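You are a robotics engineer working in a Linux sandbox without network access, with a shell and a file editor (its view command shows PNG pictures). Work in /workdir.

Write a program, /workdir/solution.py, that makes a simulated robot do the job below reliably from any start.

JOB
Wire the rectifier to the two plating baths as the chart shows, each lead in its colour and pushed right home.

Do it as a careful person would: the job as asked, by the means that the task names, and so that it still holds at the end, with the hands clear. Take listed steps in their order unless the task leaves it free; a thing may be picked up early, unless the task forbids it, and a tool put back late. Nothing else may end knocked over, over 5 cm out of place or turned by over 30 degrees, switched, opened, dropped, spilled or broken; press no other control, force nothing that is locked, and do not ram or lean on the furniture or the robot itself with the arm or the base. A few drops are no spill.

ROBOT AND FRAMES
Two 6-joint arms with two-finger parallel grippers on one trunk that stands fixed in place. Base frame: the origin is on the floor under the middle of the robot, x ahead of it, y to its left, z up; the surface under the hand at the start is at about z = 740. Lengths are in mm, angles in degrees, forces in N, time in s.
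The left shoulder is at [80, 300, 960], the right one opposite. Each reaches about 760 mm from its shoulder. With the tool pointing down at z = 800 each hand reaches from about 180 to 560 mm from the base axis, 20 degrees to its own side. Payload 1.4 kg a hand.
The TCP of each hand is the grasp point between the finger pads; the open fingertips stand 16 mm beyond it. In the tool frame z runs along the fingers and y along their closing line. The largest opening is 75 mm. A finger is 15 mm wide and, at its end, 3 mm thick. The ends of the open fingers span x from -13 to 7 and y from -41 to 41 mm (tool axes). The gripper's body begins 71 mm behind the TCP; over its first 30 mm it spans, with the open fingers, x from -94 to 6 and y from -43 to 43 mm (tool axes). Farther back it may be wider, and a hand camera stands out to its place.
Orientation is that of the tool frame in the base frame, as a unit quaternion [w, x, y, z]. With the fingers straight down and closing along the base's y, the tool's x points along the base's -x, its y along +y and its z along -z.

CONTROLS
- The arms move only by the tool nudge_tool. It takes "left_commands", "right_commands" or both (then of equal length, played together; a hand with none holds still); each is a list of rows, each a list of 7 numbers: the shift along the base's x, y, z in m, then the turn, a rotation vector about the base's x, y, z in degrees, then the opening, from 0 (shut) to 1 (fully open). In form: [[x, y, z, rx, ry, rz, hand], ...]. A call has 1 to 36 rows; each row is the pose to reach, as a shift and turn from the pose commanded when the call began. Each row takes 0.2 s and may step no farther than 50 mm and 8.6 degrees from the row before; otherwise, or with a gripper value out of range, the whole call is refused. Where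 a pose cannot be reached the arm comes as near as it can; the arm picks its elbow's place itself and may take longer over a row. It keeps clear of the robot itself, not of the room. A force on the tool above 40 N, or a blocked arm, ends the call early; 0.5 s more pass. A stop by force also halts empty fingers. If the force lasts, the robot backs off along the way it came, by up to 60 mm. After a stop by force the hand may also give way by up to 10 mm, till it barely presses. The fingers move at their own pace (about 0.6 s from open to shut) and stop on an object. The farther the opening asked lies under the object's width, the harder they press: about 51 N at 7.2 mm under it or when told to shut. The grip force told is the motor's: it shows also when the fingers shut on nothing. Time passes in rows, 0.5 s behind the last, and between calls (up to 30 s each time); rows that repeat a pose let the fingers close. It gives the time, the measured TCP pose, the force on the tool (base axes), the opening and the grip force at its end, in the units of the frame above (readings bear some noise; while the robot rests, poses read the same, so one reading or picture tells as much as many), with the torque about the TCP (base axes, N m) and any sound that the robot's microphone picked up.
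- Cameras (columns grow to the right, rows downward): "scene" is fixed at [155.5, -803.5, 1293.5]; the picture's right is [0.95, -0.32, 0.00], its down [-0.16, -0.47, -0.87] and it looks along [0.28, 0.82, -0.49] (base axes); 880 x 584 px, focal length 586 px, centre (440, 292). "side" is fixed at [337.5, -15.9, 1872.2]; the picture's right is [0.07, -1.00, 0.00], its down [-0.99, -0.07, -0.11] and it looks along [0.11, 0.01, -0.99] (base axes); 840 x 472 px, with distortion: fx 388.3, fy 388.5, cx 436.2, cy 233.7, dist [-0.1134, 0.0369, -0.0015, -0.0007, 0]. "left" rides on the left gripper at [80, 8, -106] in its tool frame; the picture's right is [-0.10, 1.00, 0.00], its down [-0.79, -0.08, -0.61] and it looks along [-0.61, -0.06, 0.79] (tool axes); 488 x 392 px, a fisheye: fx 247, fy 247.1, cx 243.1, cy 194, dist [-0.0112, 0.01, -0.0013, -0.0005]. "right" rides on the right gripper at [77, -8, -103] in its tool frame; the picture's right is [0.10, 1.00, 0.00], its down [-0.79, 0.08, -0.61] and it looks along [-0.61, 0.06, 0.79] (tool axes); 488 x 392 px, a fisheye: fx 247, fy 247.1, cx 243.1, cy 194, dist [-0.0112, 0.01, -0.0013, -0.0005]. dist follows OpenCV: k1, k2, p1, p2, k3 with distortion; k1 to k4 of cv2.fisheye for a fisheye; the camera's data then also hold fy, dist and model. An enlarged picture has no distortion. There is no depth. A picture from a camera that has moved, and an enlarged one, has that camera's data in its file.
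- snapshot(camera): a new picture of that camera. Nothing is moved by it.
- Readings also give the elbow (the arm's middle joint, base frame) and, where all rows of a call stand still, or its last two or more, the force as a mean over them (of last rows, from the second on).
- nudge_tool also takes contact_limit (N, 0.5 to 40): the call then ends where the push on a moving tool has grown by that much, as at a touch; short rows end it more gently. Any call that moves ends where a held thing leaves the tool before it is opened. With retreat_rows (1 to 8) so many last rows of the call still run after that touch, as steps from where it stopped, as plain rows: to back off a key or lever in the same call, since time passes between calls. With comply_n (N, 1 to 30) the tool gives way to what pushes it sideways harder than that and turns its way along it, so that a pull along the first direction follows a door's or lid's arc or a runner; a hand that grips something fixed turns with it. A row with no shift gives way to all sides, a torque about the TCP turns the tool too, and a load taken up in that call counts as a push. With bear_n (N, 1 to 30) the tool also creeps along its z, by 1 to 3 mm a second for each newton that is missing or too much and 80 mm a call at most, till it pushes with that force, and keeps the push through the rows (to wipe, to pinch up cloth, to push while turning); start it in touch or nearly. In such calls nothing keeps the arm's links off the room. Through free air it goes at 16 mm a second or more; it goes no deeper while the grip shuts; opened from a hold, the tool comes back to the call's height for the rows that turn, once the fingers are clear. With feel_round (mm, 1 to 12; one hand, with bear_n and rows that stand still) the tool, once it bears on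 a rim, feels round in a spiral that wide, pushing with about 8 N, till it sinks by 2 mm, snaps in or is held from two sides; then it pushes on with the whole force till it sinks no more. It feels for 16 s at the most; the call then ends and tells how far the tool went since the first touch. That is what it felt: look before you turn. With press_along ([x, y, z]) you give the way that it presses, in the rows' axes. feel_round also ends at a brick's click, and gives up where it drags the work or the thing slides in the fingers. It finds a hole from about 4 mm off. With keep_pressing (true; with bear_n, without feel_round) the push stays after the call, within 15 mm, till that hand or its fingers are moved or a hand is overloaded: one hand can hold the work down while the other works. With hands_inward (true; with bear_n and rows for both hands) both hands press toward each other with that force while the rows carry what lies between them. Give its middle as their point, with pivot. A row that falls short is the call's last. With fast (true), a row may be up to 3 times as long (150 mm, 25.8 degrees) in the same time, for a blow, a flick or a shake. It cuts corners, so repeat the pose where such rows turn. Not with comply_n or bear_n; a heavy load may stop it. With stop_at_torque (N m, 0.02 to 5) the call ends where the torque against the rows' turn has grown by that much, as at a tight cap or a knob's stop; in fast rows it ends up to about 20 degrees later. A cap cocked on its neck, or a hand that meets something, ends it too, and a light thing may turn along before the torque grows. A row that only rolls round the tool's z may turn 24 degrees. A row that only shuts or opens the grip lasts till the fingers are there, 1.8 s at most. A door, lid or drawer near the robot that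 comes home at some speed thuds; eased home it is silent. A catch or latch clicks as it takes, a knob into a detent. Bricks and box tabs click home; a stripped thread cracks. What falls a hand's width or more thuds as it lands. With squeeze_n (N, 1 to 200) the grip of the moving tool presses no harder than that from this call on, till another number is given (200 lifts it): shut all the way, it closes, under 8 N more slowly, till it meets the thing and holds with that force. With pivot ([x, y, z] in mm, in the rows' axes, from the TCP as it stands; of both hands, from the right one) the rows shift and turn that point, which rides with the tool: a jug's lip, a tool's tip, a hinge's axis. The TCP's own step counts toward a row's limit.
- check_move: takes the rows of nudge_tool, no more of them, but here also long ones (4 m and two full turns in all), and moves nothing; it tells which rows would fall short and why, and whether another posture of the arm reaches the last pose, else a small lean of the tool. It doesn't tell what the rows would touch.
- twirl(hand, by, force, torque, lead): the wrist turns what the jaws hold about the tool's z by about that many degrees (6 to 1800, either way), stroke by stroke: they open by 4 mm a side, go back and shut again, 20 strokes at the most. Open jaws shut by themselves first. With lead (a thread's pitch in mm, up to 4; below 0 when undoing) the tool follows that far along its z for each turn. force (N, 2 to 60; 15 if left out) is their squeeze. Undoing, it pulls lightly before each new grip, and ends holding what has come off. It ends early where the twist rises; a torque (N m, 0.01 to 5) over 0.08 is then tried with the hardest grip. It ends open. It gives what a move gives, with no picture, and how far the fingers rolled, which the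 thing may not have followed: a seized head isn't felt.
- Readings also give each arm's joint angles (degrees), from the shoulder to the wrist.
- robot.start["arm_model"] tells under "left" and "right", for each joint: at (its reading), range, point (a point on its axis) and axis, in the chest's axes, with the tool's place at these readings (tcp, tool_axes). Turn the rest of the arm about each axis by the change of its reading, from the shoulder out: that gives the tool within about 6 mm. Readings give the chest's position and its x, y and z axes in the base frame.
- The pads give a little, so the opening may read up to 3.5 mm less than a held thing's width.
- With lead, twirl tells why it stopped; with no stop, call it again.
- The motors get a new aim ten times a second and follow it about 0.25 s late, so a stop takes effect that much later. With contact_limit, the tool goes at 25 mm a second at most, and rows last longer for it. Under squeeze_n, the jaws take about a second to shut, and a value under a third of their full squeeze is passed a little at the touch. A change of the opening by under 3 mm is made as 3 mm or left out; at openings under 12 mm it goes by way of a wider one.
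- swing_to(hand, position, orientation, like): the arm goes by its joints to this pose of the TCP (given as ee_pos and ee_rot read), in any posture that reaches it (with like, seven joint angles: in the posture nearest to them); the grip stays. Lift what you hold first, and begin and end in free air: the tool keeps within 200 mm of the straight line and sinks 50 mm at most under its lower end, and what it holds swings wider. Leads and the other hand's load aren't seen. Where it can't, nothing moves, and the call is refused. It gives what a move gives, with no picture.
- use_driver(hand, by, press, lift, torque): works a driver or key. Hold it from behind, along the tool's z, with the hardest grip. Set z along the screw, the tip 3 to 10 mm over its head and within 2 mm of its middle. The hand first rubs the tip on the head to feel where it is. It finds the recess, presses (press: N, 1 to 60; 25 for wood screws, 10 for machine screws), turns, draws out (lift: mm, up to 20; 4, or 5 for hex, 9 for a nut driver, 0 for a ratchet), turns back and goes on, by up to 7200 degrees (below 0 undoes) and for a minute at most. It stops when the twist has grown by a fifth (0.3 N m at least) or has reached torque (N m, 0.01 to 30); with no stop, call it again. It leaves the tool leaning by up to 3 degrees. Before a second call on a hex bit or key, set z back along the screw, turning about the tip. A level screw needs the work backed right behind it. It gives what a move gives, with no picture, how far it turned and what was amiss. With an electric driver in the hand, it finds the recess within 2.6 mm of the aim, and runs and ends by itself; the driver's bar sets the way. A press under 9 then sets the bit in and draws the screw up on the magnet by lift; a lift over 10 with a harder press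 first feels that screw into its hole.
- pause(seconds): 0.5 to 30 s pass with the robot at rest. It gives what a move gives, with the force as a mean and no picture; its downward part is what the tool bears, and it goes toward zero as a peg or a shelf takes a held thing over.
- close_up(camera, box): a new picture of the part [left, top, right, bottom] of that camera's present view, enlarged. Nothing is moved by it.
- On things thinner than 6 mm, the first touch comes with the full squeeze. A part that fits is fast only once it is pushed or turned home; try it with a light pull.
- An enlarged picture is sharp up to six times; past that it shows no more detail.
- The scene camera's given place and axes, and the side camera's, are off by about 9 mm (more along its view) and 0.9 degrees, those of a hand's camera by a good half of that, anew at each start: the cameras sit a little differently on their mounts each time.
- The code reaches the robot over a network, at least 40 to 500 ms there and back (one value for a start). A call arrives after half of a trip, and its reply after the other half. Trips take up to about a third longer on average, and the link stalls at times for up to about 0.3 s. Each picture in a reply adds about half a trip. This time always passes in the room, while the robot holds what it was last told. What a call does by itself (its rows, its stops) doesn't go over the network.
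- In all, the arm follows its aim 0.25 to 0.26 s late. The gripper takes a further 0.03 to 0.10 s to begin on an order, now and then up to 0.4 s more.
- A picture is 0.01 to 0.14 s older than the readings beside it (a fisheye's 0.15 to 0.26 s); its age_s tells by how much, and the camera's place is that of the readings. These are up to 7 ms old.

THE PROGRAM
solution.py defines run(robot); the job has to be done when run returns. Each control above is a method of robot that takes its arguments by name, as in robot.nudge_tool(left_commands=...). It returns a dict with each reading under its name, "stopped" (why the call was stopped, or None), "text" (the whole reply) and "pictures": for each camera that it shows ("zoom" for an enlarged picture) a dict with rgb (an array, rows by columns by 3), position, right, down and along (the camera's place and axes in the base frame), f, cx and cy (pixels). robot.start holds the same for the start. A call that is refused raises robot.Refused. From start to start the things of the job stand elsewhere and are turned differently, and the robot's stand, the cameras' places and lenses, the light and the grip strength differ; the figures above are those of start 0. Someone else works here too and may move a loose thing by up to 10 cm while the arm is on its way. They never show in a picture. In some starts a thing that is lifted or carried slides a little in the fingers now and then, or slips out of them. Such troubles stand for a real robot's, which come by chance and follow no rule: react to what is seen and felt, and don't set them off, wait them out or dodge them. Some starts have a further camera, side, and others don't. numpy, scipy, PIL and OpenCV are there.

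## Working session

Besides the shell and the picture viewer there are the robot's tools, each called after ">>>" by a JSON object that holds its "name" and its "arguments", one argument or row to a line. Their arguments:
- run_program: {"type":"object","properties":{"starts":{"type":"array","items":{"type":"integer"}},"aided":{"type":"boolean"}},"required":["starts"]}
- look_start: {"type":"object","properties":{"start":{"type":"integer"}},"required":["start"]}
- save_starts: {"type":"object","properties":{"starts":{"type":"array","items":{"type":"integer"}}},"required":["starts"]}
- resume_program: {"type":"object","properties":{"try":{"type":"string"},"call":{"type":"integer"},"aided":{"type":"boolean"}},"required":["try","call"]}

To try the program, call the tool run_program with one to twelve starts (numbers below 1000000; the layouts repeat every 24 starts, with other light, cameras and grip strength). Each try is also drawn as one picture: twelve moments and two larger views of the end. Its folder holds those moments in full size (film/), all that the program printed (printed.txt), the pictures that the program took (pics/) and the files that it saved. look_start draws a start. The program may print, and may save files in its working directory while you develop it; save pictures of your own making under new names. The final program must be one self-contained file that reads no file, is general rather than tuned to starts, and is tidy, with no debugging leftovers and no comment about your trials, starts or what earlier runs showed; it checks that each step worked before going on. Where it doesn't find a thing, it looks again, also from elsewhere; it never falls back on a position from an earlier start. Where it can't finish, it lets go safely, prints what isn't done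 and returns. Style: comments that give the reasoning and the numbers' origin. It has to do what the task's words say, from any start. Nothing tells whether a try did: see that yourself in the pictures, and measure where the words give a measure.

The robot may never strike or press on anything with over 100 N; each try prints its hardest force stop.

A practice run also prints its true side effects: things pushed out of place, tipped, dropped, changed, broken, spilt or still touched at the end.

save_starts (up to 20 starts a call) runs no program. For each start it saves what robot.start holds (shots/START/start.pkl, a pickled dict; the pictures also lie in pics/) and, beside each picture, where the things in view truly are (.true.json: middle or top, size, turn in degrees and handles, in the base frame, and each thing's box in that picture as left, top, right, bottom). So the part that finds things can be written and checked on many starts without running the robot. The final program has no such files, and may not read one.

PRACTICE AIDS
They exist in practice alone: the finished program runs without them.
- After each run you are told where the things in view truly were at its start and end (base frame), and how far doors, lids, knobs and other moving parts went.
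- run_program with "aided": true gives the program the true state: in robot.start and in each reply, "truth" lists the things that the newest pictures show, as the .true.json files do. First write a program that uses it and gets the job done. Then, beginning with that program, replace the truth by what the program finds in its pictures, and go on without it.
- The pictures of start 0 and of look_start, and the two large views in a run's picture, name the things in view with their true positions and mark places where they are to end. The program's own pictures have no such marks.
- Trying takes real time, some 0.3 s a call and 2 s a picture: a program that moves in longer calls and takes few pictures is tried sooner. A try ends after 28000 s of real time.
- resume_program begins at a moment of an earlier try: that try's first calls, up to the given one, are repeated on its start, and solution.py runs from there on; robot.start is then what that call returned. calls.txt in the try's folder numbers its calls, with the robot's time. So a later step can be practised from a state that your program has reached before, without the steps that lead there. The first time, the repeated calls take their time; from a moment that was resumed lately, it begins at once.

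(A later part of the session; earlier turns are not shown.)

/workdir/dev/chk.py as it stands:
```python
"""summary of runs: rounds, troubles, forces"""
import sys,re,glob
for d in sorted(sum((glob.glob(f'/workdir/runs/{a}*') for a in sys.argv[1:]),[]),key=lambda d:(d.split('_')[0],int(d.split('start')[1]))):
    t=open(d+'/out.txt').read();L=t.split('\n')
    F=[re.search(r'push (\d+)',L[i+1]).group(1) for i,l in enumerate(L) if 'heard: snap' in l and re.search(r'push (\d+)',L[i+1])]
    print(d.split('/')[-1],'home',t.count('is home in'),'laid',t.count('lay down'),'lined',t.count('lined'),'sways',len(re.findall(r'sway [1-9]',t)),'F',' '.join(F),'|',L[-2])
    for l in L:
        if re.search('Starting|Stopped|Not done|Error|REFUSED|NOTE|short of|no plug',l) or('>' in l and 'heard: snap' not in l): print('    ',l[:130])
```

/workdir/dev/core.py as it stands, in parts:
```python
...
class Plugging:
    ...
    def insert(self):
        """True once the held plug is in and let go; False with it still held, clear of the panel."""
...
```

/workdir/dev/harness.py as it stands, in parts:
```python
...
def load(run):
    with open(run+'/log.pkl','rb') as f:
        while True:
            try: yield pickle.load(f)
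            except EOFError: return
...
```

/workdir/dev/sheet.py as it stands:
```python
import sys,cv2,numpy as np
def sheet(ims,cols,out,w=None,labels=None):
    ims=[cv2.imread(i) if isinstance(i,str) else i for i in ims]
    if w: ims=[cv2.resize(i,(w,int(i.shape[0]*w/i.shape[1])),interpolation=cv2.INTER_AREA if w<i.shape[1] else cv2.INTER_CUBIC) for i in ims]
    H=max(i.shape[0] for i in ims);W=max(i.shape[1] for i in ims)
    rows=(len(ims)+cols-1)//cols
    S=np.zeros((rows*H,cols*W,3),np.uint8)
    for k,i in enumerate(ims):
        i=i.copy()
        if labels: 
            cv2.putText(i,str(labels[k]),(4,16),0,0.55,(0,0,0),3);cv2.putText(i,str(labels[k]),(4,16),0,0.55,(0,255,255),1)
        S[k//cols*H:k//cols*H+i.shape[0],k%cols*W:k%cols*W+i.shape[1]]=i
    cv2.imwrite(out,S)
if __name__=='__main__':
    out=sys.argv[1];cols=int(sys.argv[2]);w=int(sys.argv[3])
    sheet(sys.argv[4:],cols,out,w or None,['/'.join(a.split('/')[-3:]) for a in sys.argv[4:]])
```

>>> {"name": "run_program", "arguments": {
  "starts": [114,121,110,119],
  "aided": true
}}

```text
start 114: the program ran to its end; ended at 1066 s after 660 calls; force stops 0; side effects: none; picture: runs/034_start114/film.png
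truly, at the start (base frame, mm): red lead middle [424.0, 33.0, 744.0]; red plug middle [451.0, 277.0, 746.0], turned 57.0 degrees; red plug middle [407.0, -206.0, 750.0], turned 169.0 degrees; black lead middle [369.0, 46.0, 742.0]; black plug middle [352.0, 297.0, 746.0], turned 85.0 degrees; black plug middle [386.0, -206.0, 746.0], turned 78.0 degrees; yellow lead middle [431.0, -196.0, 742.0]; yellow plug middle [432.0, 56.0, 746.0], turned 53.0 degrees; yellow plug middle [448.0, -447.0, 746.0], turned 96.0 degrees; black lead middle [307.0, -184.0, 742.0]; black plug middle [323.0, 67.0, 746.0], turned 80.0 degrees; black plug middle [291.0, -435.0, 746.0], turned 68.0 degrees; red lead middle [434.0, -152.0, 743.0]; red plug middle [486.0, 91.0, 746.0], turned 164.0 degrees; red plug middle [387.0, -394.0, 746.0], turned 74.0 degrees
truly, at the end (base frame, mm): red lead middle [403.0, 158.0, 760.0]; red plug middle [529.0, 270.0, 785.0], turned 10.0 degrees; red plug middle [529.0, 62.0, 785.0], turned -130.0 degrees; black lead middle [402.0, 94.0, 761.0]; black plug middle [529.0, 200.0, 785.0], turned -112.0 degrees; black plug middle [529.0, 6.0, 785.0], turned 156.0 degrees; yellow lead middle [407.0, -255.0, 759.0]; yellow plug middle [529.0, -162.0, 785.0], turned 8.0 degrees; yellow plug middle [529.0, -287.0, 785.0], turned 147.0 degrees; black lead middle [415.0, -247.0, 763.0]; black plug middle [529.0, -106.0, 785.0], turned 4.0 degrees; black plug middle [529.0, -345.0, 785.0], turned 151.0 degrees; red lead middle [431.0, -227.0, 766.0]; red plug middle [529.0, -50.0, 785.0], turned -30.0 degrees; red plug middle [529.0, -403.0, 785.0], turned -138.0 degrees

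start 121: the program ran to its end; ended at 1644 s after 890 calls; force stops 0; side effects: none; picture: runs/034_start121/film.png
truly, at the start (base frame, mm): red lead middle [383.0, 166.0, 743.0]; red plug middle [325.0, 411.0, 746.0], turned -9.0 degrees; red plug middle [440.0, -79.0, 746.0], turned 84.0 degrees; black lead middle [334.0, 161.0, 742.0]; black plug middle [379.0, 409.0, 746.0], turned 89.0 degrees; black plug middle [294.0, -87.0, 746.0], turned 72.0 degrees; yellow lead middle [455.0, -87.0, 742.0]; yellow plug middle [461.0, 165.0, 746.0], turned 77.0 degrees; yellow plug middle [448.0, -339.0, 746.0], turned 92.0 degrees; black lead middle [302.0, -131.0, 743.0]; black plug middle [299.0, 120.0, 746.0], turned -89.0 degrees; black plug middle [294.0, -383.0, 746.0], turned 42.0 degrees; red lead middle [341.0, 10.0, 743.0]; red plug middle [326.0, 262.0, 746.0], turned -83.0 degrees; red plug middle [351.0, -242.0, 746.0], turned 74.0 degrees
truly, at the end (base frame, mm): red lead middle [353.0, 259.0, 761.0]; red plug middle [479.0, 370.0, 785.0], turned -119.0 degrees; red plug middle [479.0, 162.0, 785.0], turned -176.0 degrees; black lead middle [353.0, 198.0, 756.0]; black plug middle [479.0, 300.0, 785.0], turned -54.0 degrees; black plug middle [479.0, 106.0, 785.0], turned -94.0 degrees; yellow lead middle [349.0, -136.0, 760.0]; yellow plug middle [479.0, -62.0, 785.0], turned -54.0 degrees; yellow plug middle [479.0, -187.0, 785.0], turned 116.0 degrees; black lead middle [360.0, -147.0, 759.0]; black plug middle [479.0, -6.0, 785.0], turned -87.0 degrees; black plug middle [479.0, -245.0, 785.0], turned 176.0 degrees; red lead middle [385.0, -131.0, 761.0]; red plug middle [479.0, 50.0, 785.0], turned -60.0 degrees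; red plug middle [479.0, -303.0, 785.0], turned 7.0 degrees

start 110: the program ran to its end; ended at 1418 s after 773 calls; force stops 0; side effects: none; picture: runs/034_start110/film.png
truly, at the start (base frame, mm): red lead middle [425.0, 96.0, 742.0]; red plug middle [397.0, 346.0, 746.0], turned 93.0 degrees; red plug middle [468.0, -150.0, 746.0], turned 50.0 degrees; black lead middle [283.0, 44.0, 742.0]; black plug middle [289.0, 295.0, 746.0], turned 93.0 degrees; black plug middle [254.0, -207.0, 746.0], turned 78.0 degrees; yellow lead middle [438.0, -48.0, 743.0]; yellow plug middle [456.0, 194.0, 746.0], turned 125.0 degrees; yellow plug middle [426.0, -287.0, 746.0], turned -179.0 degrees; black lead middle [329.0, -60.0, 743.0]; black plug middle [385.0, 186.0, 746.0], turned 57.0 degrees; black plug middle [233.0, -291.0, 746.0], turned -111.0 degrees; red lead middle [303.0, -151.0, 742.0]; red plug middle [322.0, 100.0, 746.0], turned 88.0 degrees; red plug middle [285.0, -402.0, 746.0], turned 83.0 degrees
truly, at the end (base frame, mm): red lead middle [353.0, 208.0, 760.0]; red plug middle [479.0, 320.0, 785.0], turned -124.0 degrees; red plug middle [479.0, 112.0, 785.0], turned 162.0 degrees; black lead middle [358.0, -184.0, 758.0]; black plug middle [479.0, -56.0, 785.0], turned 54.0 degrees; black plug middle [479.0, -295.0, 785.0], turned -111.0 degrees; yellow lead middle [347.0, -180.0, 762.0]; yellow plug middle [479.0, -112.0, 785.0], turned 45.0 degrees; yellow plug middle [479.0, -237.0, 785.0], turned 86.0 degrees; black lead middle [352.0, 144.0, 761.0]; black plug middle [479.0, 250.0, 785.0], turned -155.0 degrees; black plug middle [479.0, 56.0, 785.0], turned 145.0 degrees; red lead middle [386.0, -178.0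, 761.0]; red plug middle [479.0, 0.0, 785.0], turned 51.0 degrees; red plug middle [479.0, -353.0, 785.0], turned -88.0 degrees

start 119: the program ran to its end; ended at 1414 s after 793 calls; force stops 0; side effects: none; picture: runs/034_start119/film.png
truly, at the start (base frame, mm): red lead middle [419.0, 48.0, 742.0]; red plug middle [386.0, 296.0, 746.0], turned -63.0 degrees; red plug middle [457.0, -199.0, 746.0], turned -4.0 degrees; black lead middle [252.0, -27.0, 742.0]; black plug middle [229.0, 224.0, 746.0], turned 5.0 degrees; black plug middle [273.0, -278.0, 746.0], turned 161.0 degrees; yellow lead middle [409.0, -159.0, 743.0]; yellow plug middle [446.0, 86.0, 746.0], turned 87.0 degrees; yellow plug middle [379.0, -405.0, 746.0], turned 95.0 degrees; black lead middle [290.0, -230.0, 743.0]; black plug middle [244.0, 18.0, 746.0], turned -79.0 degrees; black plug middle [334.0, -478.0, 746.0], turned 95.0 degrees; red lead middle [325.0, -99.0, 742.0]; red plug middle [326.0, 153.0, 746.0], turned 92.0 degrees; red plug middle [324.0, -351.0, 746.0], turned 67.0 degrees
truly, at the end (base frame, mm): red lead middle [353.0, 156.0, 760.0]; red plug middle [479.0, 270.0, 785.0], turned -148.0 degrees; red plug middle [479.0, 62.0, 785.0], turned 115.0 degrees; black lead middle [352.0, 94.0, 761.0]; black plug middle [479.0, 200.0, 785.0], turned -92.0 degrees; black plug middle [479.0, 6.0, 785.0], turned 174.0 degrees; yellow lead middle [348.0, -231.0, 761.0]; yellow plug middle [479.0, -162.0, 785.0], turned 6.0 degrees; yellow plug middle [479.0, -287.0, 785.0], turned 146.0 degrees; black lead middle [358.0, -236.0, 759.0]; black plug middle [479.0, -106.0, 785.0], turned 50.0 degrees; black plug middle [479.0, -345.0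, 785.0], turned -147.0 degrees; red lead middle [386.0, -230.0, 761.0]; red plug middle [479.0, -50.0, 785.0], turned 35.0 degrees; red plug middle [479.0, -403.0, 785.0], turned -34.0 degrees
```

```bash
cd /workdir; python3 dev/chk.py 034; dev/o 034 114; ls runs/034_start114/d | grep map
```

```text
034_start110 home 20 laid 10 lined 10 sways 2 F 16 14 11 21 19 21 16 14 14 |  773 wall 2214 cpu 256
034_start114 home 20 laid 6 lined 10 sways 0 F 16 14 14 16 14 19 14 14 19 14 |  660 wall 1671 cpu 192
034_start119 home 20 laid 10 lined 10 sways 4 F 19 14 11 11 21 14 16 14 19 14 |  793 wall 2260 cpu 244
034_start121 home 20 laid 11 lined 10 sways 1 F 16 16 14 14 21 21 19 14 16 14 |  890 wall 2641 cpu 312
      494 Starting this step over: the left hand has no proper hold (opening 0.0 mm).
      514 Starting this step over: the lead is caught on something.
      533 Starting this step over: the lead is caught on something.
      552 Starting this step over: the lead is caught on something.
      571 Starting this step over: the lead is caught on something.
  65    loose r(153,-392,h-93) r(131,-208,h-73) r(89,274,h88) r(54,86,h82) b(250,-433,h-93) b(189,294,h93) b(218,63,h87) b(153,-203,h-85) y(108,52,h80) y(92,-445,h-87)
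  65    plan draw [ 302. -433.] gold work right (10, 0, 0) -33.7
  89    loose r(131,-210,h-73) r(153,-390,h-93) r(54,86,h80) r(89,273,h88) b(222,-92,h87) b(189,293,h93) b(153,-205,h-85) b(234,-584,h-89) y(108,51,h80) y(93,-443,h-87)
  89    plan draw [364. 293.] degreasing work left (10, 0, 0) -31.3
 114    loose r(153,-392,h-93) r(131,-213,h-73) r(89,273,h88) r(54,84,h82) b(235,-586,h-89) b(222,-94,h87) b(190,483,h92) b(174,-14,h-89) y(108,50,h80) y(93,-445,h-87)
 114    plan draw [ 400. -392.] gold anode right (10, 0, 0) -29.8
 138    loose r(174,-528,h-90) r(140,-217,h-97) r(88,274,h88) r(85,-43,h76) b(235,-585,h-89) b(221,-92,h87) b(190,485,h92) b(173,-12,h-89) y(110,55,h78) y(92,-444,h-87)
 138    plan draw [ 460. -444.] gold probe right (10, 0, 0) -27.4
 163    loose r(174,-528,h-90) r(135,-224,h-108) r(84,-42,h76) r(89,274,h88) b(221,-92,h87) b(174,-11,h-89) b(235,-585,h-89) b(190,485,h92) y(126,-115,h87) y(128,-610,h-8
 163    plan draw [464. 274.] degreasing anode left (10, 0, 0) -27.3
 189    loose r(175,-529,h-90) r(150,10,h-95) r(144,507,h92) r(84,-42,h73) b(235,-586,h-89) b(190,484,h92) b(222,-94,h87) b(174,-14,h-89) y(128,-478,h-93) y(136,19,h87)
 189    plan draw [ 425. -478.] gold probe right (10, 0, 0) -28.8
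 213    loose r(175,-527,h-90) r(150,11,h-93) r(144,508,h92) r(85,-41,h73) b(234,-585,h-89) b(223,-89,h87) b(190,484,h92) b(173,-13,h-89) y(142,-608,h-87) y(137,-112,h86)
 213    plan plug [ 416. -112.] temp right (42.0, 0, 0) -6.3
 253    loose r(174,-527,h-92) r(149,12,h-95) r(83,-39,h74) r(144,508,h92) b(221,-93,h87) b(173,-12,h-89) b(234,-583,h-89) b(190,484,h92) y(143,-583,h-85)
 253    plan plug [403.  12.] A+ left (42.0, 0, 0) -6.1
 291    loose r(175,-529,h-92) r(143,481,h82) r(84,-42,h74) b(190,483,h92) b(235,-586,h-89) b(222,-95,h87) b(174,-14,h-89) y(144,-585,h-85)
 291    plan plug [378. -14.] A- left (42.0, 0, 0) -1.0
 331    loose r(175,-529,h-92) r(143,481,h82) r(83,-43,h74) b(235,-586,h-89) b(189,413,h86) b(223,-94,h87) y(144,-585,h-85)
 331    plan plug [330. -94.] B- right (42.0, 0, 0) -0.5
 377    loose r(174,-526,h-92) r(83,-40,h74) r(143,482,h82) b(228,-507,h-98) b(189,414,h87) y(144,-582,h-85)
 377    plan plug [469. -40.] B+ right (42.0, 0, 0) 2.5
 416    loose r(170,-477,h-96) r(143,483,h82) b(228,-508,h-98) b(189,414,h87) y(145,-568,h-89)
 416    plan plug [ 408. -568.] gold probe right (42.0, 0, 0) 22.9
 463    loose r(194,-449,h-77) r(144,482,h82) b(228,-492,h-92) b(189,414,h87)
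 463    plan plug [364. 414.] degreasing work left (42.0, 0, 0) 24.6
 505    loose r(194,-450,h-77) r(143,480,h82) b(228,-494,h-92)
 505    plan plug [ 325. -494.] gold work right (42.0, 0, 0) 28.8
 547    loose r(194,-451,h-79) r(143,483,h82)
 547    plan plug [410. 483.] degreasing anode left (42.0, 0, 0) 29.9
 591    loose r(194,-450,h-79)
 591    plan plug [ 359. -450.] gold anode right (42.0, 0, 0) 33.3
 660 All five leads are plugged in.
 660 wall 1671 cpu 192
0065_map.jpg
0065_map.pkl
0089_map.jpg
0089_map.pkl
0114_map.jpg
0114_map.pkl
0138_map.jpg
0138_map.pkl
0163_map.jpg
0163_map.pkl
0189_map.jpg
0189_map.pkl
0213_map.jpg
0213_map.pkl
0253_map.jpg
0253_map.pkl
0291_map.jpg
0291_map.pkl
0331_map.jpg
0331_map.pkl
0377_map.jpg
0377_map.pkl
0416_map.jpg
0416_map.pkl
0463_map.jpg
0463_map.pkl
0505_map.jpg
0505_map.pkl
0547_map.jpg
0547_map.pkl
0591_map.jpg
0591_map.pkl
```

```bash
cd /workdir; dev/o 034 121
```

```text
  65    loose r(164,256,h93) r(165,408,h102) r(50,-78,h-77) b(197,-382,h-92) b(196,-84,h-93) b(191,113,h92) b(113,405,h82) y(29,159,h90) y(41,-337,h-93)
  65    plan draw [ 295. -382.] gold work right (10, 0, 0) -31.7
  89    loose r(164,256,h93) r(139,-239,h-90) r(50,-79,h-77) r(165,407,h102) b(199,-2,h100) b(199,-84,h-100) b(235,-487,h-89) b(113,404,h82) y(28,159,h90) y(41,-336,h-93)
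  89    plan draw [329. 407.] degreasing anode left (10, 0, 0) -30.5
 117    loose r(140,-240,h-89) r(164,254,h94) r(173,609,h93) r(94,121,h-85) b(235,-488,h-89) b(199,-4,h100) b(199,-84,h-100) b(113,403,h80) y(41,-338,h-93) y(29,157,h90)
 117    plan draw [ 352. -240.] gold anode right (10, 0, 0) -29.5
 145    loose r(190,57,h98) r(157,-431,h-87) r(173,610,h93) r(96,117,h-83) b(235,-487,h-89) b(200,-2,h100) b(199,-83,h-100) b(113,404,h82) y(29,159,h90) y(41,-336,h-93)
 145    plan draw [381. 404.] degreasing work left (10, 0, 0) -28.4
 169    loose r(171,156,h100) r(106,123,h-67) r(161,-339,h-93) r(172,609,h94) b(179,137,h112) b(183,96,h-116) b(217,-350,h-102) b(110,583,h92) y(28,158,h90) y(41,-337,h-9
 169    plan draw [ 275. -350.] gold work right (10, 0, 0) -32.5
 193    loose r(174,155,h102) r(160,-337,h-93) r(173,610,h93) r(107,123,h-67) b(204,-487,h-89) b(191,9,h88) b(114,528,h82) b(176,35,h-98) y(41,-337,h-93) y(29,159,h90)
 193    plan draw [ 331. -337.] gold anode right (10, 0, 0) -30.3
 216    loose r(169,61,h108) r(114,-429,h-89) r(173,611,h94) r(106,123,h-67) b(204,-487,h-89) b(193,6,h88) b(172,18,h-113) b(116,510,h82) y(29,159,h90) y(42,-336,h-93)
 216    plan draw [378. 510.] degreasing work left (10, 0, 0) -28.5
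 240    loose r(179,136,h118) r(110,127,h-63) r(172,609,h94) r(120,-350,h-92) b(192,7,h88) b(176,95,h-104) b(204,-488,h-89) b(202,586,h98) y(28,157,h90) y(41,-337,h-93)
 240    plan draw [ 372. -350.] gold anode right (10, 0, 0) -28.7
 265    loose r(188,61,h100) r(159,-431,h-92) r(172,611,h94) r(111,128,h-63) b(203,-495,h-80) b(193,520,h94) b(187,-22,h108) b(192,30,h-119) y(41,-336,h-93) y(29,159,h90)
 265    plan draw [302. 520.] degreasing work left (10, 0, 0) -31.6
 288    loose r(196,127,h102) r(163,-364,h-93) r(123,138,h-57) r(172,609,h94) b(183,-20,h102) b(203,-497,h-80) b(233,585,h97) b(188,94,h-89) y(28,157,h90) y(41,-338,h-93)
 288    plan draw [ 328. -364.] gold anode right (10, 0, 0) -27.9
 311    loose r(203,62,h92) r(123,140,h-57) r(189,-431,h-92) r(173,610,h94) b(186,-13,h100) b(189,88,h-89) b(203,-494,h-80) b(233,584,h98) y(29,159,h90) y(41,-335,h-93)
 311    plan plug [464. 159.] temp right (42.0, -7, -16) -7.0
 353    loose r(203,62,h92) r(189,-431,h-89) r(123,140,h-57) r(173,611,h94) b(203,-495,h-80) b(233,585,h98) b(186,-13,h100) b(189,89,h-89) y(10,-418,h-61)
 353    plan plug [370. 140.] A+ left (42.0, 0, 0) -6.6
 396    loose r(203,61,h92) r(190,-432,h-89) r(175,579,h82) b(186,-14,h98) b(203,-496,h-80) b(189,88,h-89) b(230,576,h107) y(10,-419,h-61)
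 396    plan plug [304.  88.] A- left (42.0, 0, 0) -1.1
 439    loose r(203,61,h93) r(189,-432,h-92) r(178,555,h84) b(186,-15,h98) b(203,-496,h-80) b(205,515,h96) y(-13,-112,h-4)
 439    plan plug [307. -15.] B- right (42.0, 0, 0) -1.0
 451    lag 7.5
 482    loose r(182,-332,h-94) r(178,557,h84) r(8,96,h88) b(206,-414,h-90) b(205,517,h96) y(10,-418,h-61)
 482    plan tug [447. -21.] B+ left (42.0, 0, 0) 9.5
 494 Starting this step over: the left hand has no proper hold (opening 0.0 mm).
 504    loose r(181,-326,h-98) r(179,555,h84) r(7,95,h87) b(205,-407,h-97) b(206,516,h96) y(-13,-115,h-7)
 504    plan tug [370. -56.] B+ left (10, 0, 0) 9.9
 513    lag 15.4
 514 Starting this step over: the lead is caught on something.
 524    loose r(184,-321,h-89) r(11,96,h86) r(178,555,h84) b(204,-403,h-93) b(205,515,h96) y(-13,-112,h-4)
 524    plan tug [369. -56.] B+ right (10, 0, 0) 11.1
 532    lag 19.4
 533 Starting this step over: the lead is caught on something.
 543    loose r(185,-318,h-86) r(179,557,h84) r(14,97,h86) b(203,-402,h-92) b(206,517,h96) y(10,-420,h-60)
 543    plan tug [436. -18.] B+ right (42.0, 0, 0) 10.6
 551    lag 24.1
 552 Starting this step over: the lead is caught on something.
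 562    loose r(185,-317,h-86) r(179,557,h84) r(14,99,h90) b(202,-402,h-93) b(205,517,h96) y(11,-418,h-60)
 562    plan tug [402. -35.] B+ left (10, 0, 0) 10.3
 570    lag 24.1
 571 Starting this step over: the lead is caught on something.
 581    loose r(185,-318,h-87) r(179,555,h84) r(16,96,h84) b(203,-403,h-90) b(205,515,h96) y(-12,-111,h-4)
 581    plan shift [477.  96.] B+ left (10, 160, -30) 8.5
 595    lag 12.9
 607    loose r(185,-318,h-85) r(179,557,h84) r(106,77,h67) b(202,-403,h-92) b(206,517,h96) y(9,-420,h-60)
 607    plan plug [387.  77.] B+ right (42.0, 0, 0) 2.8
 647    loose r(189,-321,h-64) r(179,557,h84) b(202,-402,h-90) b(206,518,h96) y(11,-418,h-60)
 647    plan plug [ 481. -418.] gold probe right (42.0, 0, 8) 21.3
 692    loose r(190,-320,h-64) r(178,557,h84) b(203,-401,h-90) b(205,517,h96)
 692    plan plug [290. 517.] degreasing work left (42.0, 0, 0) 25.4
 734    loose r(188,-322,h-64) r(187,518,h72) b(202,-402,h-90)
 734    plan plug [ 289. -402.] gold work right (42.0, 0, 0) 29.1
 778    loose r(184,-330,h-92) r(187,519,h72)
 778    plan plug [308. 519.] degreasing anode left (42.0, 0, 0) 30.3
 822    loose r(184,-331,h-92)
 822    plan plug [ 308. -331.] gold anode right (42.0, 0, 0) 33.7
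 890 All five leads are plugged in.
 890 wall 2641 cpu 312
```

```bash
cd /workdir; d=runs/034_start121/d; python3 dev/sheet.py /workdir/v/a.png 2 900 $d/0065_map.jpg $d/0089_map.jpg $d/0117_map.jpg $d/0145_map.jpg $d/0169_map.jpg $d/0193_map.jpg $d/0240_map.jpg $d/0311_map.jpg $d/0439_map.jpg $d/0482_map.jpg $d/0607_map.jpg $d/0822_map.jpg
```

```text
(no output)
```

View /workdir/v/a.png

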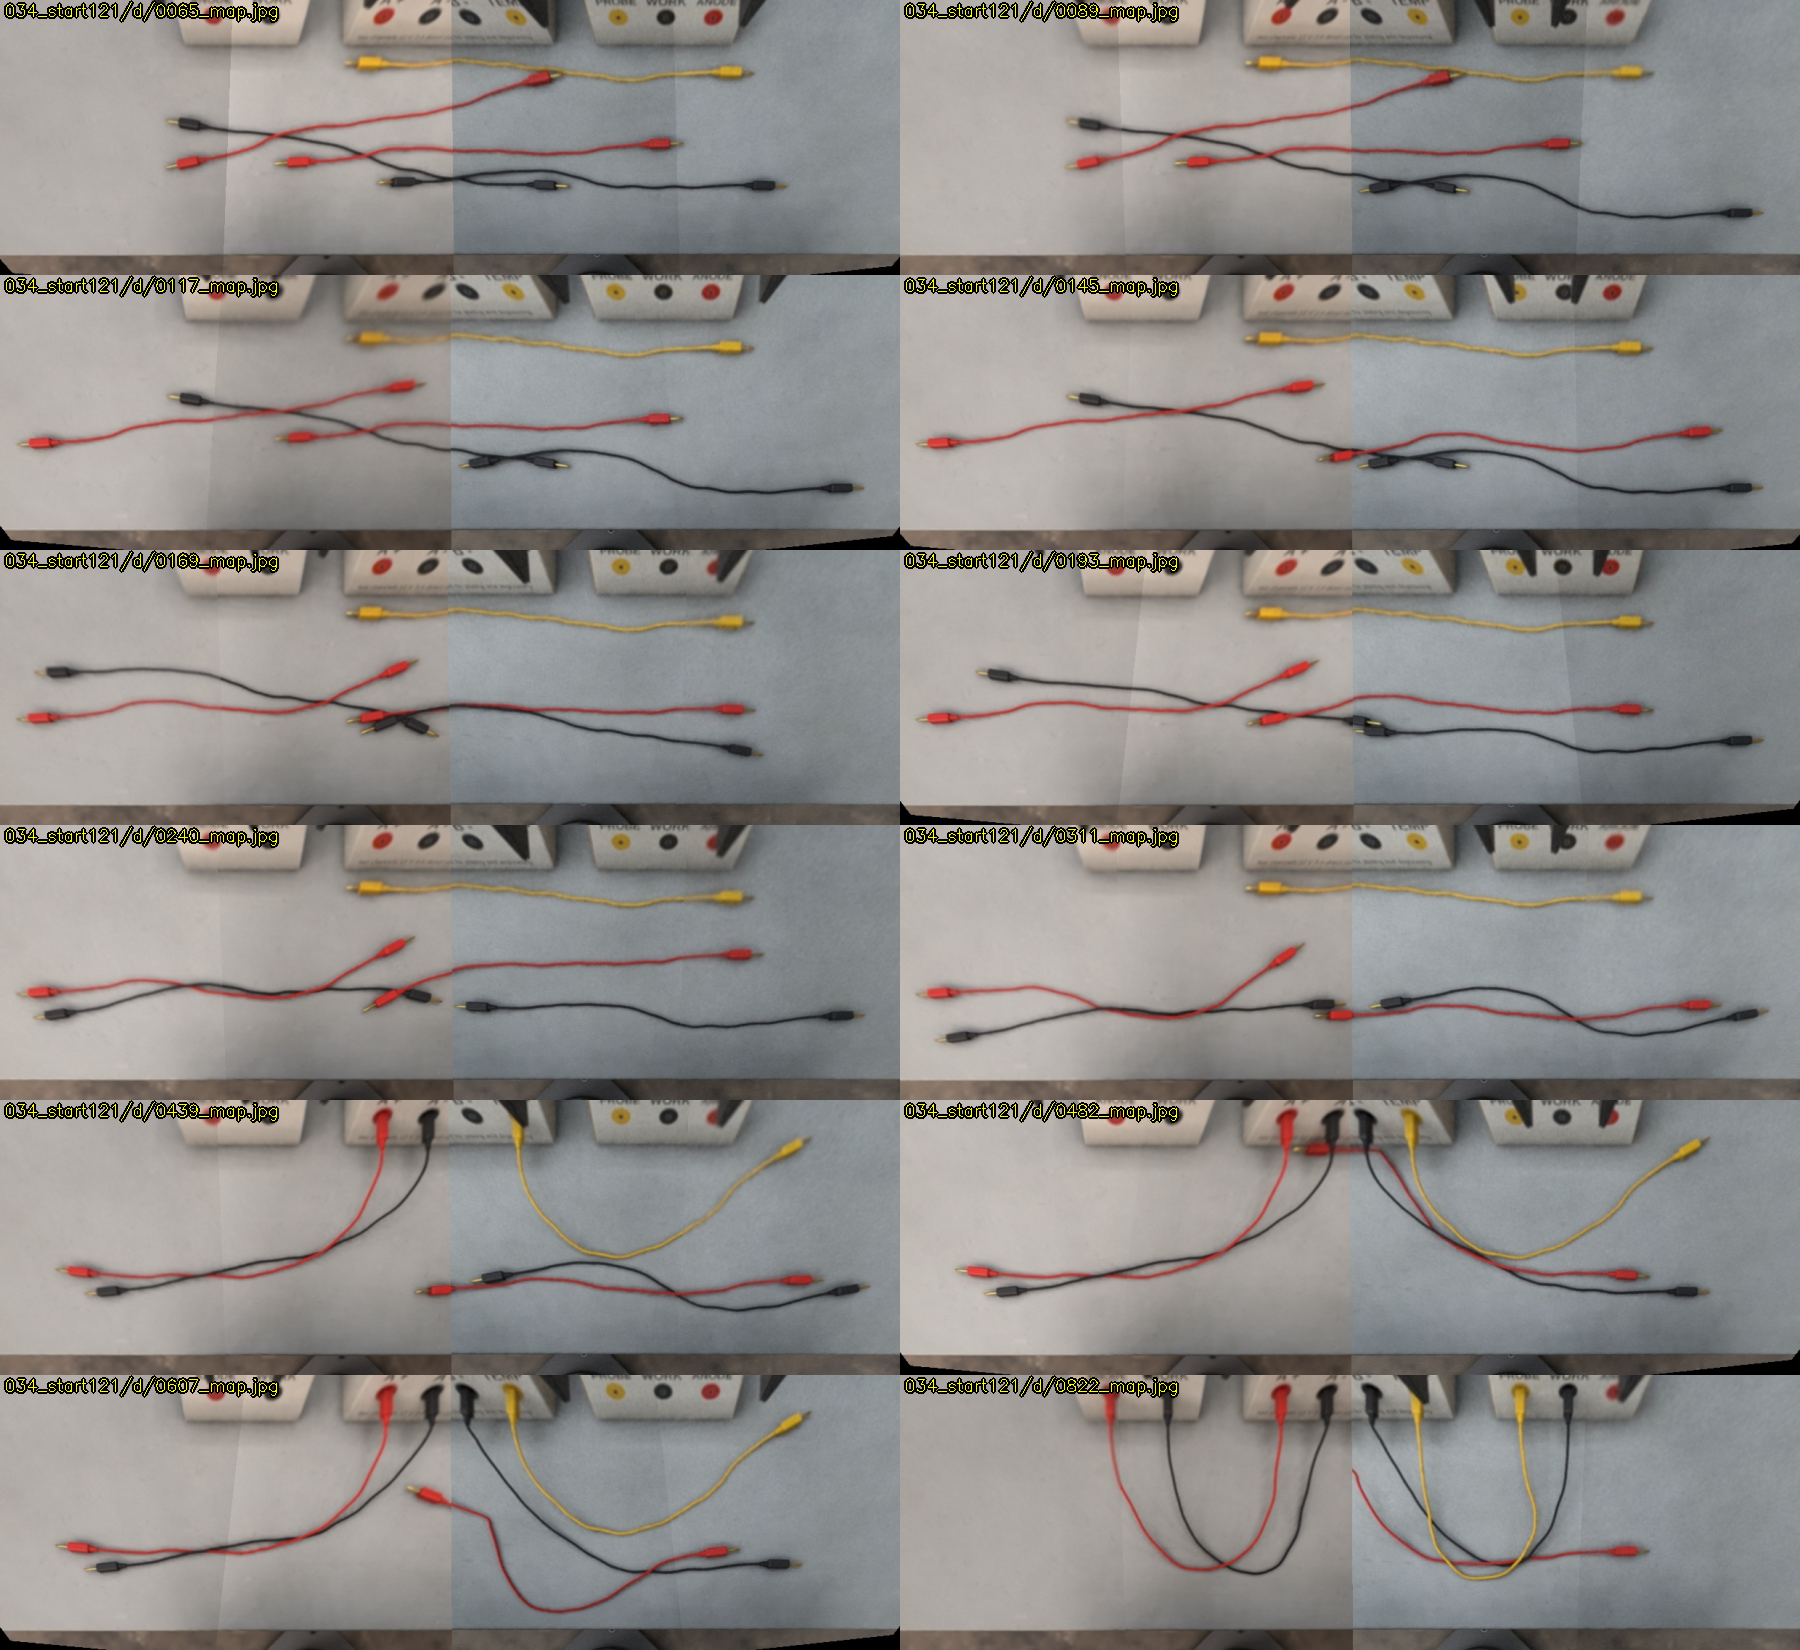

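```bash
cd /workdir; dev/o 034 110 0 330 | grep plan; dev/o 034 119 0 330 | grep plan; f=""; for s in 110 119; do m=($(ls runs/034_start$s/d/*_map.jpg)); f="$f ${m[0]} ${m[3]} ${m[5]} ${m[7]} ${m[10]} ${m[15]}"; done; python3 dev/sheet.py /workdir/v/a.png 2 900 $f
```

```text
  65    plan draw [ 257. -200.] gold work right (10, 180, 0) -33.3
  92    plan draw [ 290. -397.] gold anode right (10, 0, 0) -32.1
 116    plan draw [383. 186.] degreasing work left (10, 0, 0) -28.1
 144    plan draw [ 298. -398.] gold work right (10, 0, 0) -31.7
 169    plan draw [343. 417.] degreasing work left (10, 0, 0) -29.6
 194    plan draw [395. 346.] degreasing anode left (10, 0, 0) -27.6
 220    plan draw [ 291. -484.] gold work right (10, 0, 0) -32.0
 242    plan draw [ 428. -278.] gold probe right (10, 0, 0) -26.5
 268    plan draw [368. 396.] degreasing anode left (10, 0, 0) -28.6
 292    plan draw [ 383. -497.] gold probe right (10, 0, 0) -28.4
 315    plan plug [385. -67.] temp right (42.0, 0, 0) -6.8
  65    plan draw [235. 215.] degreasing work left (10, 0, 16) -33.8
  94    plan draw [ 327. -354.] gold anode right (10, 0, 0) -30.5
 120    plan draw [ 326. -443.] gold work right (10, 0, 0) -30.5
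 145    plan draw [272. 350.] degreasing work left (10, 0, 0) -32.8
 169    plan draw [ 325. -523.] gold work right (10, 0, 0) -30.5
 193    plan draw [ 382. -408.] gold probe right (10, 0, 0) -28.3
 219    plan draw [394. 288.] degreasing anode left (10, 0, 0) -28.0
 246    plan draw [ 327. -434.] gold probe right (10, 0, 0) -30.5
 271    plan draw [354. 336.] degreasing anode left (10, 0, 0) -29.6
 298    plan draw [ 320. -564.] gold probe right (10, 0, 0) -30.7
 321    plan plug [ 349. -127.] temp right (42.0, 0, 0) -6.4
```

View /workdir/v/a.png

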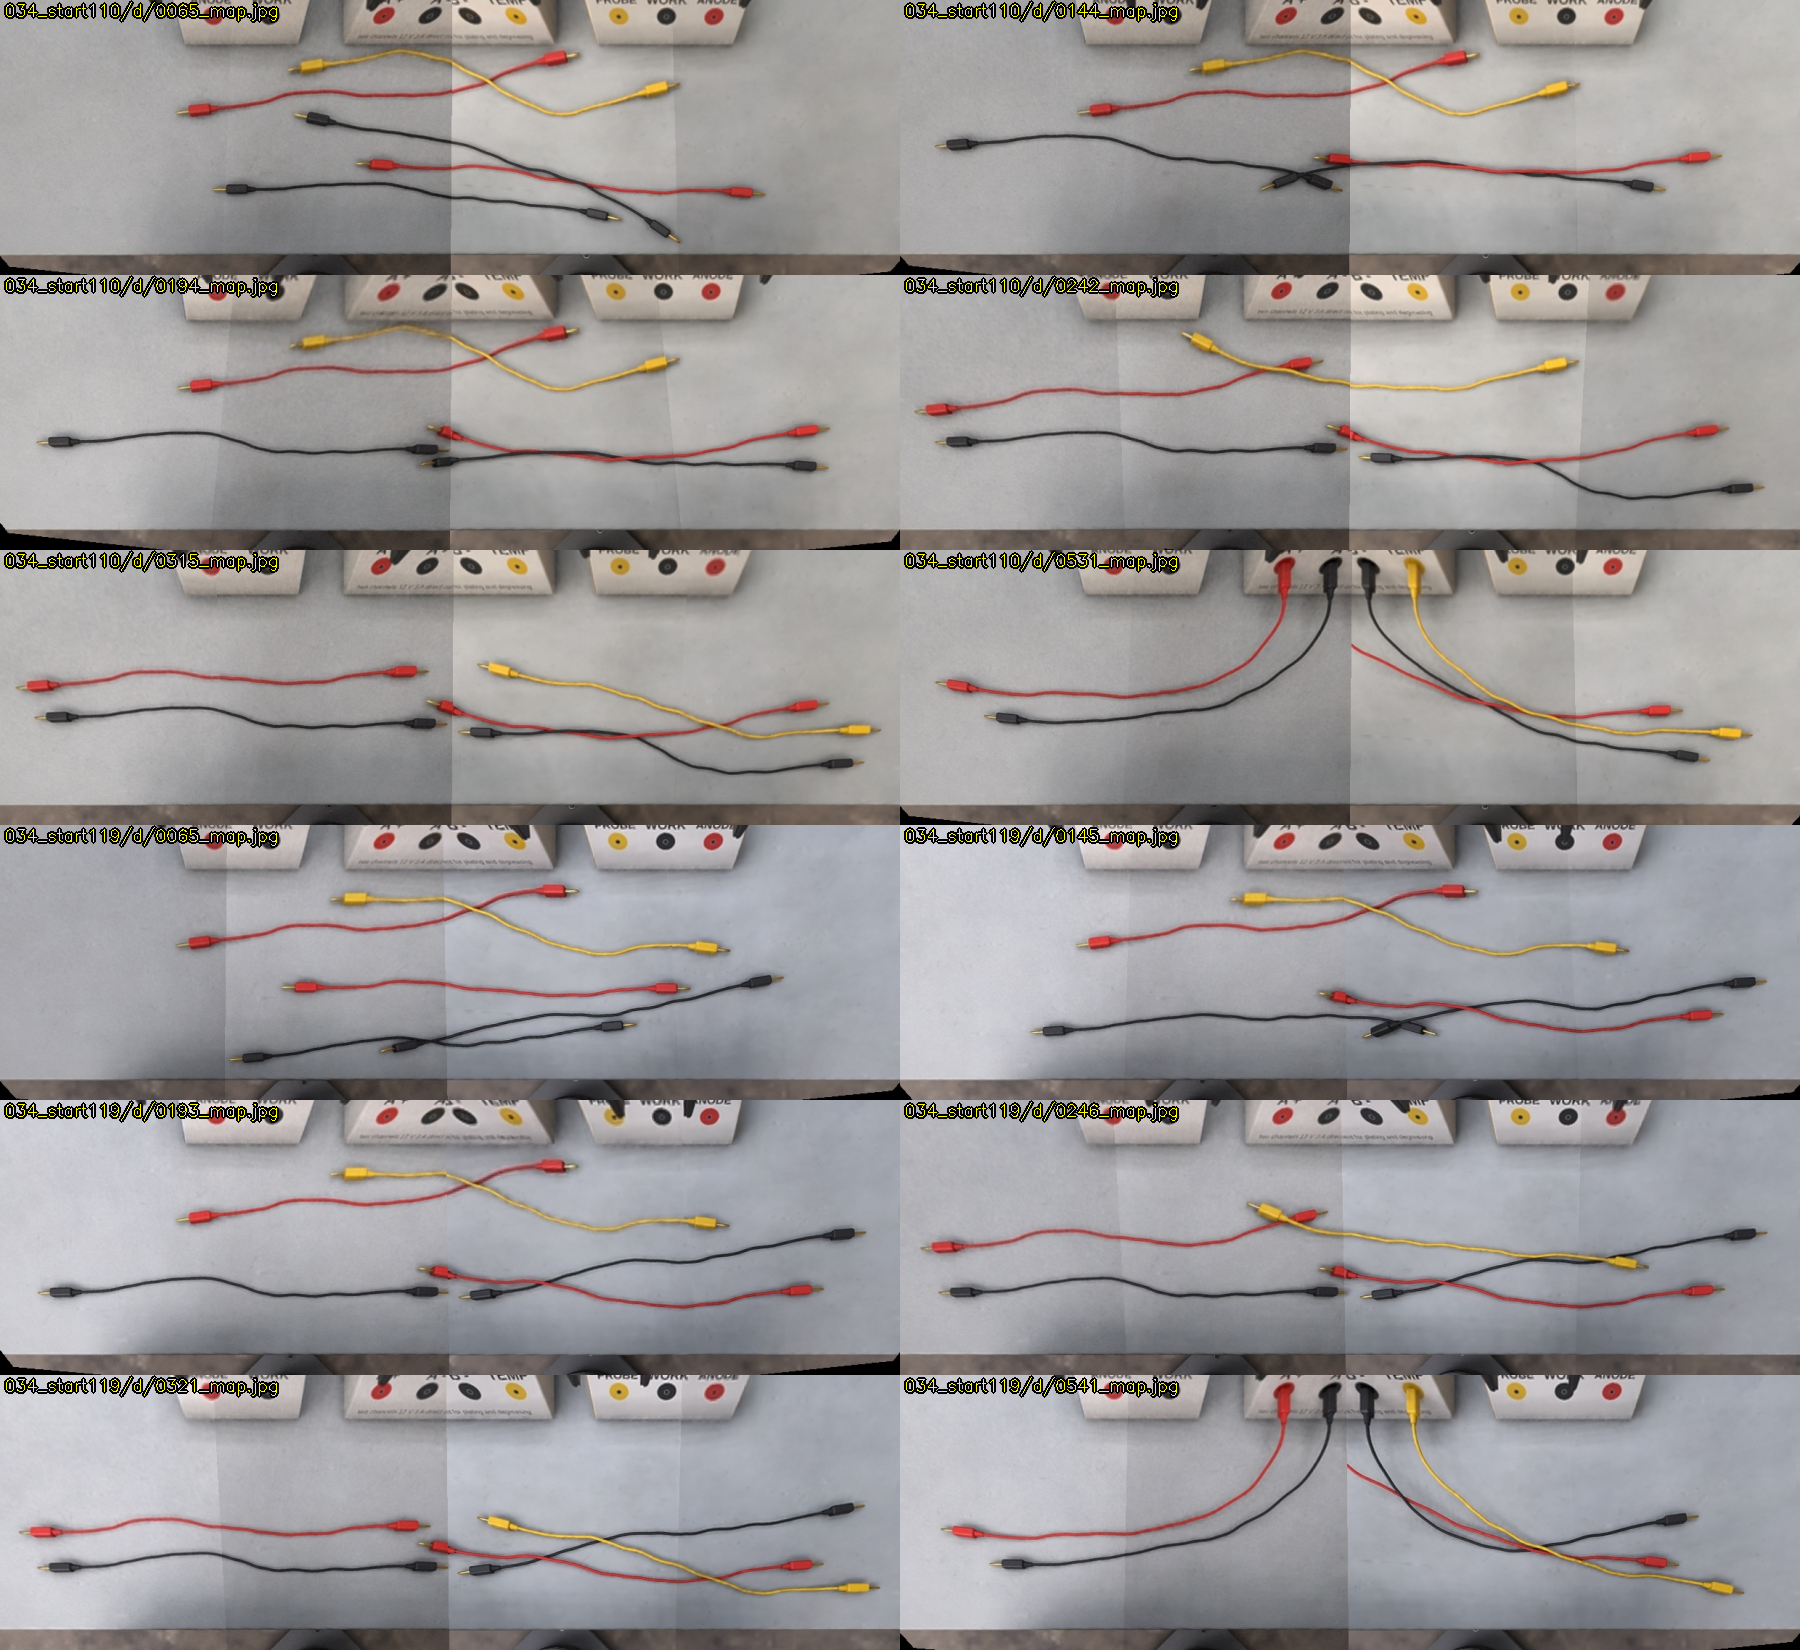

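```bash
cd /workdir; dev/s 034 121 439 482 | grep -v push; ls runs/034_start121/d | awk '$1>"0439" && $1<"0483"'; d=runs/034_start121/d; python3 dev/sheet.py /workdir/v/a.png 3 500 $(ls $d/* | grep '04[4-7].*\(hover\|held\|home\)'); grep -h shut runs/03[24]*/out.txt | awk '{print $NF}' | sort -n | uniq -c | tr '\n' ';'
```

```text
 439    loose r(203,61,h93,0.90) r(189,-432,h-92,0.83) r(178,555,h84,0.80) b(186,-15,h98,0.91) b(203,-496,h-80,0.83) b(205,515,h96
 439    plan plug [307. -15.] B- right (42.0, 0, 0) -1.0
 444    hover [-2.5  2.   0. ] 1.5 0.84
 447    down [-0.44  1.98  0.39] (42.0, 0, 0) 0.0
 448    shut [-0.04  1.78  0.67] 12.0
 451    lag 7.5
 459    held [-0.81  0.    1.18] 41.0 0.92 disc [0.  0.  1.2] 0.95 room 6.4
 464    lined [-1.1  -3.41  0.42]
 465    touch [ 7.48 -1.15  0.66]
 465    in  right [ 7.48 -1.15  0.66]
 468    > heard: snap
 475    out B- [0.4]
 475 The black plug is home in B-.
 482    loose r(182,-332,h-94,0.89) r(178,557,h84,0.86) r(8,96,h88,0.74) b(206,-414,h-90,0.90) b(205,517,h96,0.87) y(10,-418,h-61,
 482    plan tug [447. -21.] B+ left (42.0, 0, 0) 9.5

0439_map.jpg
0439_map.pkl
0444_hover.jpg
0459_held.jpg
0475_home.jpg
0482_map.jpg
0482_map.pkl
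      6 0.0;      1 2.0;      2 2.4;      2 2.8;      2 3.0;      6 10.8;     24 10.9;     39 11.0;     67 11.2;      1 11.4;      1 12.0;      1 12.5;      2 15.0;      1 15.5;
```

View /workdir/v/a.png

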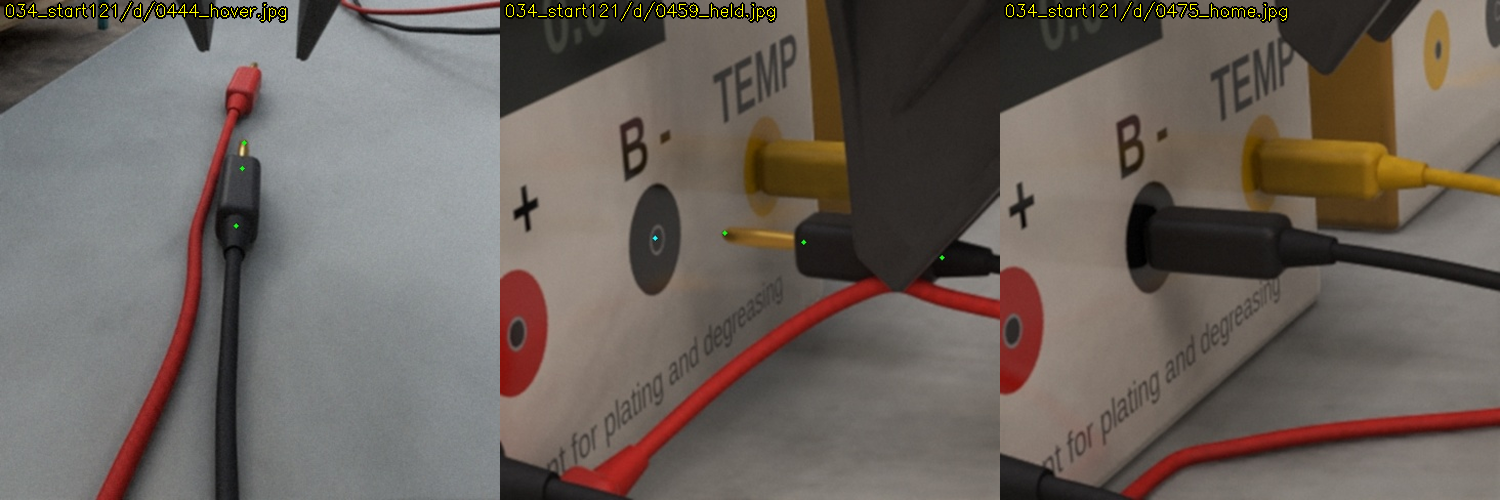

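```bash
cd /workdir; grep -h ' shut ' runs/0[123]*/out.txt | awk '{print $NF}' | sort -n | uniq -c | awk '{printf "%s:%s ", $2,$1}'; echo; grep ' shut ' runs/0[123]*/out.txt | awk '$NF>11.25 && $NF<13.5' | cut -c1-90; echo; grep -A1 ' down .* 3.5$' runs/0[123]*/out.txt | grep shut | cut -c1-90; cat dev/harness.py | head -70
```

```text
0.0:17 0.8:1 1.2:3 1.6:1 1.8:1 2.0:1 2.3:1 2.4:2 2.8:2 3.0:2 3.2:1 10.5:1 10.6:3 10.7:8 10.8:20 10.9:109 11.0:149 11.1:43 11.2:115 11.3:9 11.4:2 12.0:1 12.2:1 12.5:1 14.8:2 15.0:2 15.1:1 15.4:4 15.5:1 15.6:2 15.7:1 
runs/019_start1/out.txt: 145    shut [0.32 0.14 1.04] 11.3
runs/019_start5/out.txt: 147    shut [ 0.31 -3.44  3.47] 11.3
runs/019_start5/out.txt: 384    shut [1.44 0.14 1.72] 11.3
runs/024_start16/out.txt: 229    shut [-0.51 -0.74  0.72] 11.3
runs/024_start16/out.txt: 293    shut [ 0.67  0.5  -0.29] 11.3
runs/027_start0/out.txt: 470    shut [-0.6   0.15  1.1 ] 11.3
runs/027_start0/out.txt: 898    shut [-2.52  0.98 -1.06] 11.3
runs/027_start12/out.txt: 339    shut [-0.52  2.28  2.23] 11.4
runs/027_start13/out.txt: 566    shut [ 0.07 -2.33  4.72] 11.3
runs/027_start20/out.txt: 605    shut [ 3.16 -5.31  4.2 ] 11.3
runs/028_start34/out.txt: 226    shut [-0.11  0.52  0.49] 12.2
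runs/032_start114/out.txt: 119    shut [ 2.12 -0.27  2.2 ] 12.5
runs/032_start119/out.txt: 305    shut [-1.49  2.02  3.15] 11.4
runs/034_start121/out.txt: 448    shut [-0.04  1.78  0.67] 12.0

runs/027_start0/out.txt- 695    shut [-1.1   1.36  3.22] 0.0
runs/027_start0/out.txt- 803    shut [-0.54  2.95  2.87] 10.7
runs/027_start10/out.txt- 115    shut [2.42 0.39 4.71] 0.0
runs/027_start10/out.txt- 287    shut [2.45 0.22 3.99] 10.9
runs/027_start10/out.txt- 598    shut [ 3.84 -3.37  8.5 ] 0.0
runs/027_start10/out.txt- 617    shut [ 0.67 -0.72  0.71] 10.9
runs/032_start114/out.txt- 754    shut [-0.82  0.87  0.44] 11.0
runs/032_start114/out.txt- 778    shut [ 3.39 -3.01  6.17] 11.0
runs/032_start114/out.txt- 863    shut [ 1.54 -0.42  1.93] 15.0
runs/032_start114/out.txt- 953    shut [ 1.07 -0.17  2.84] 10.8
runs/033_start121/out.txt- 685    shut [ 0.67 -5.43  7.16] 0.0
"""logs every call to log.pkl (a stream of pickles) and all prints to out.txt"""
import pickle,sys,traceback,time,shutil,numpy as np
np.set_printoptions(precision=2,suppress=True,linewidth=200)
class Logged:
    def __init__(s,r):
        s._r=r;s.start=r.start;s.Refused=r.Refused;s.n=0;s.f=open('log.pkl','wb');pickle.dump(('start',{},dict(r.start)),s.f);s.truth=None
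    def __getattr__(s,name):
        def f(**k):
            s.n+=1
            try: r=getattr(s._r,name)(**k)
            except s._r.Refused as e:
                pickle.dump((name,k,str(e)),s.f);print('REFUSED',name,e);raise
            pickle.dump((name,k,dict(r)),s.f);s.f.flush();s.truth=r.get('truth') or s.truth
            if name not in('snapshot','close_up','check_move'):
                x=[l for l in r['text'].split('\n') if not l.startswith(('left_','right_','left joints','right joints','chest','t:','stops so far'))]
                if x: print('   >',*x)
            return r
        return f
class Out:
    def __init__(s,f,L): s.f=f;s.L=L;s.nl=True
    def write(s,t):
        if s.nl and t: s.f.write(f'{s.L.n:4d} ')
        s.f.write(t);s.nl=t.endswith('\n');s.f.flush()
    def flush(s): pass
def run(robot,fn):
    L=Logged(robot);so=sys.stdout;sys.stdout=Out(open('out.txt','w'),L);t=time.time();shutil.copy('/workdir/dev/core.py','core_used.txt')
    try:
        import probes;probes.install(L)
        fn(L)
    except Exception: print(traceback.format_exc());print('CRASH',file=so)
    print('wall',round(time.time()-t),'cpu',round(time.process_time()));sys.stdout=so;L.f.close()
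def load(run):
    with open(run+'/log.pkl','rb') as f:
        while True:
            try: yield pickle.load(f)
            except EOFError: return
class Replay:
    class Refused(Exception): pass
    def __init__(s,run): s.it=load(run);s.start=next(s.it)[2];s.n=0;s.truth=None
    def __getattr__(s,name):
        def f(**k):
            n,kk,r=next(s.it);s.n+=1;assert n==name,(s.n,n,name)
            if isinstance(r,str): raise s.Refused(r)
            s.truth=r.get('truth') or s.truth
            return r
        return f
```

```bash
cd /workdir; cat > /tmp/w.py <<'E'
import sys,glob,collections;sys.path.insert(0,'/workdir/dev')
import harness
for d in sorted(glob.glob('/workdir/runs/03[24]*')+glob.glob('/workdir/runs/027*')):
    out=[];prev={'left':0,'right':0}
    try:
      for i,(n,k,r) in enumerate(harness.load(d)):
        if isinstance(r,dict) and n=='nudge_tool':
            for h in prev:
                w=r.get(h+'_grip_width')
                if w is None: continue
                if 10<prev[h]<11.5 and (11.45<w<18 or w<10.4): out.append((i,prev[h],w))
                prev[h]=w
    except FileNotFoundError: continue
    print(d[-13:],out)
E
python3 /tmp/w.py; df -h /workdir | tail -1; du -sh runs
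```

```text
ns/027_start0 []
s/027_start10 []
s/027_start12 []
s/027_start13 []
ns/027_start2 []
s/027_start20 []
s/027_start22 []
ns/027_start3 []
/032_start110 []
/032_start114 []
/032_start119 [(328, 10.4, 10.1)]
/032_start121 []
/034_start110 []
/034_start114 []
/034_start119 []
/034_start121 []
/dev/vda        252G   11G   71G  14% /
8.9G	runs
```

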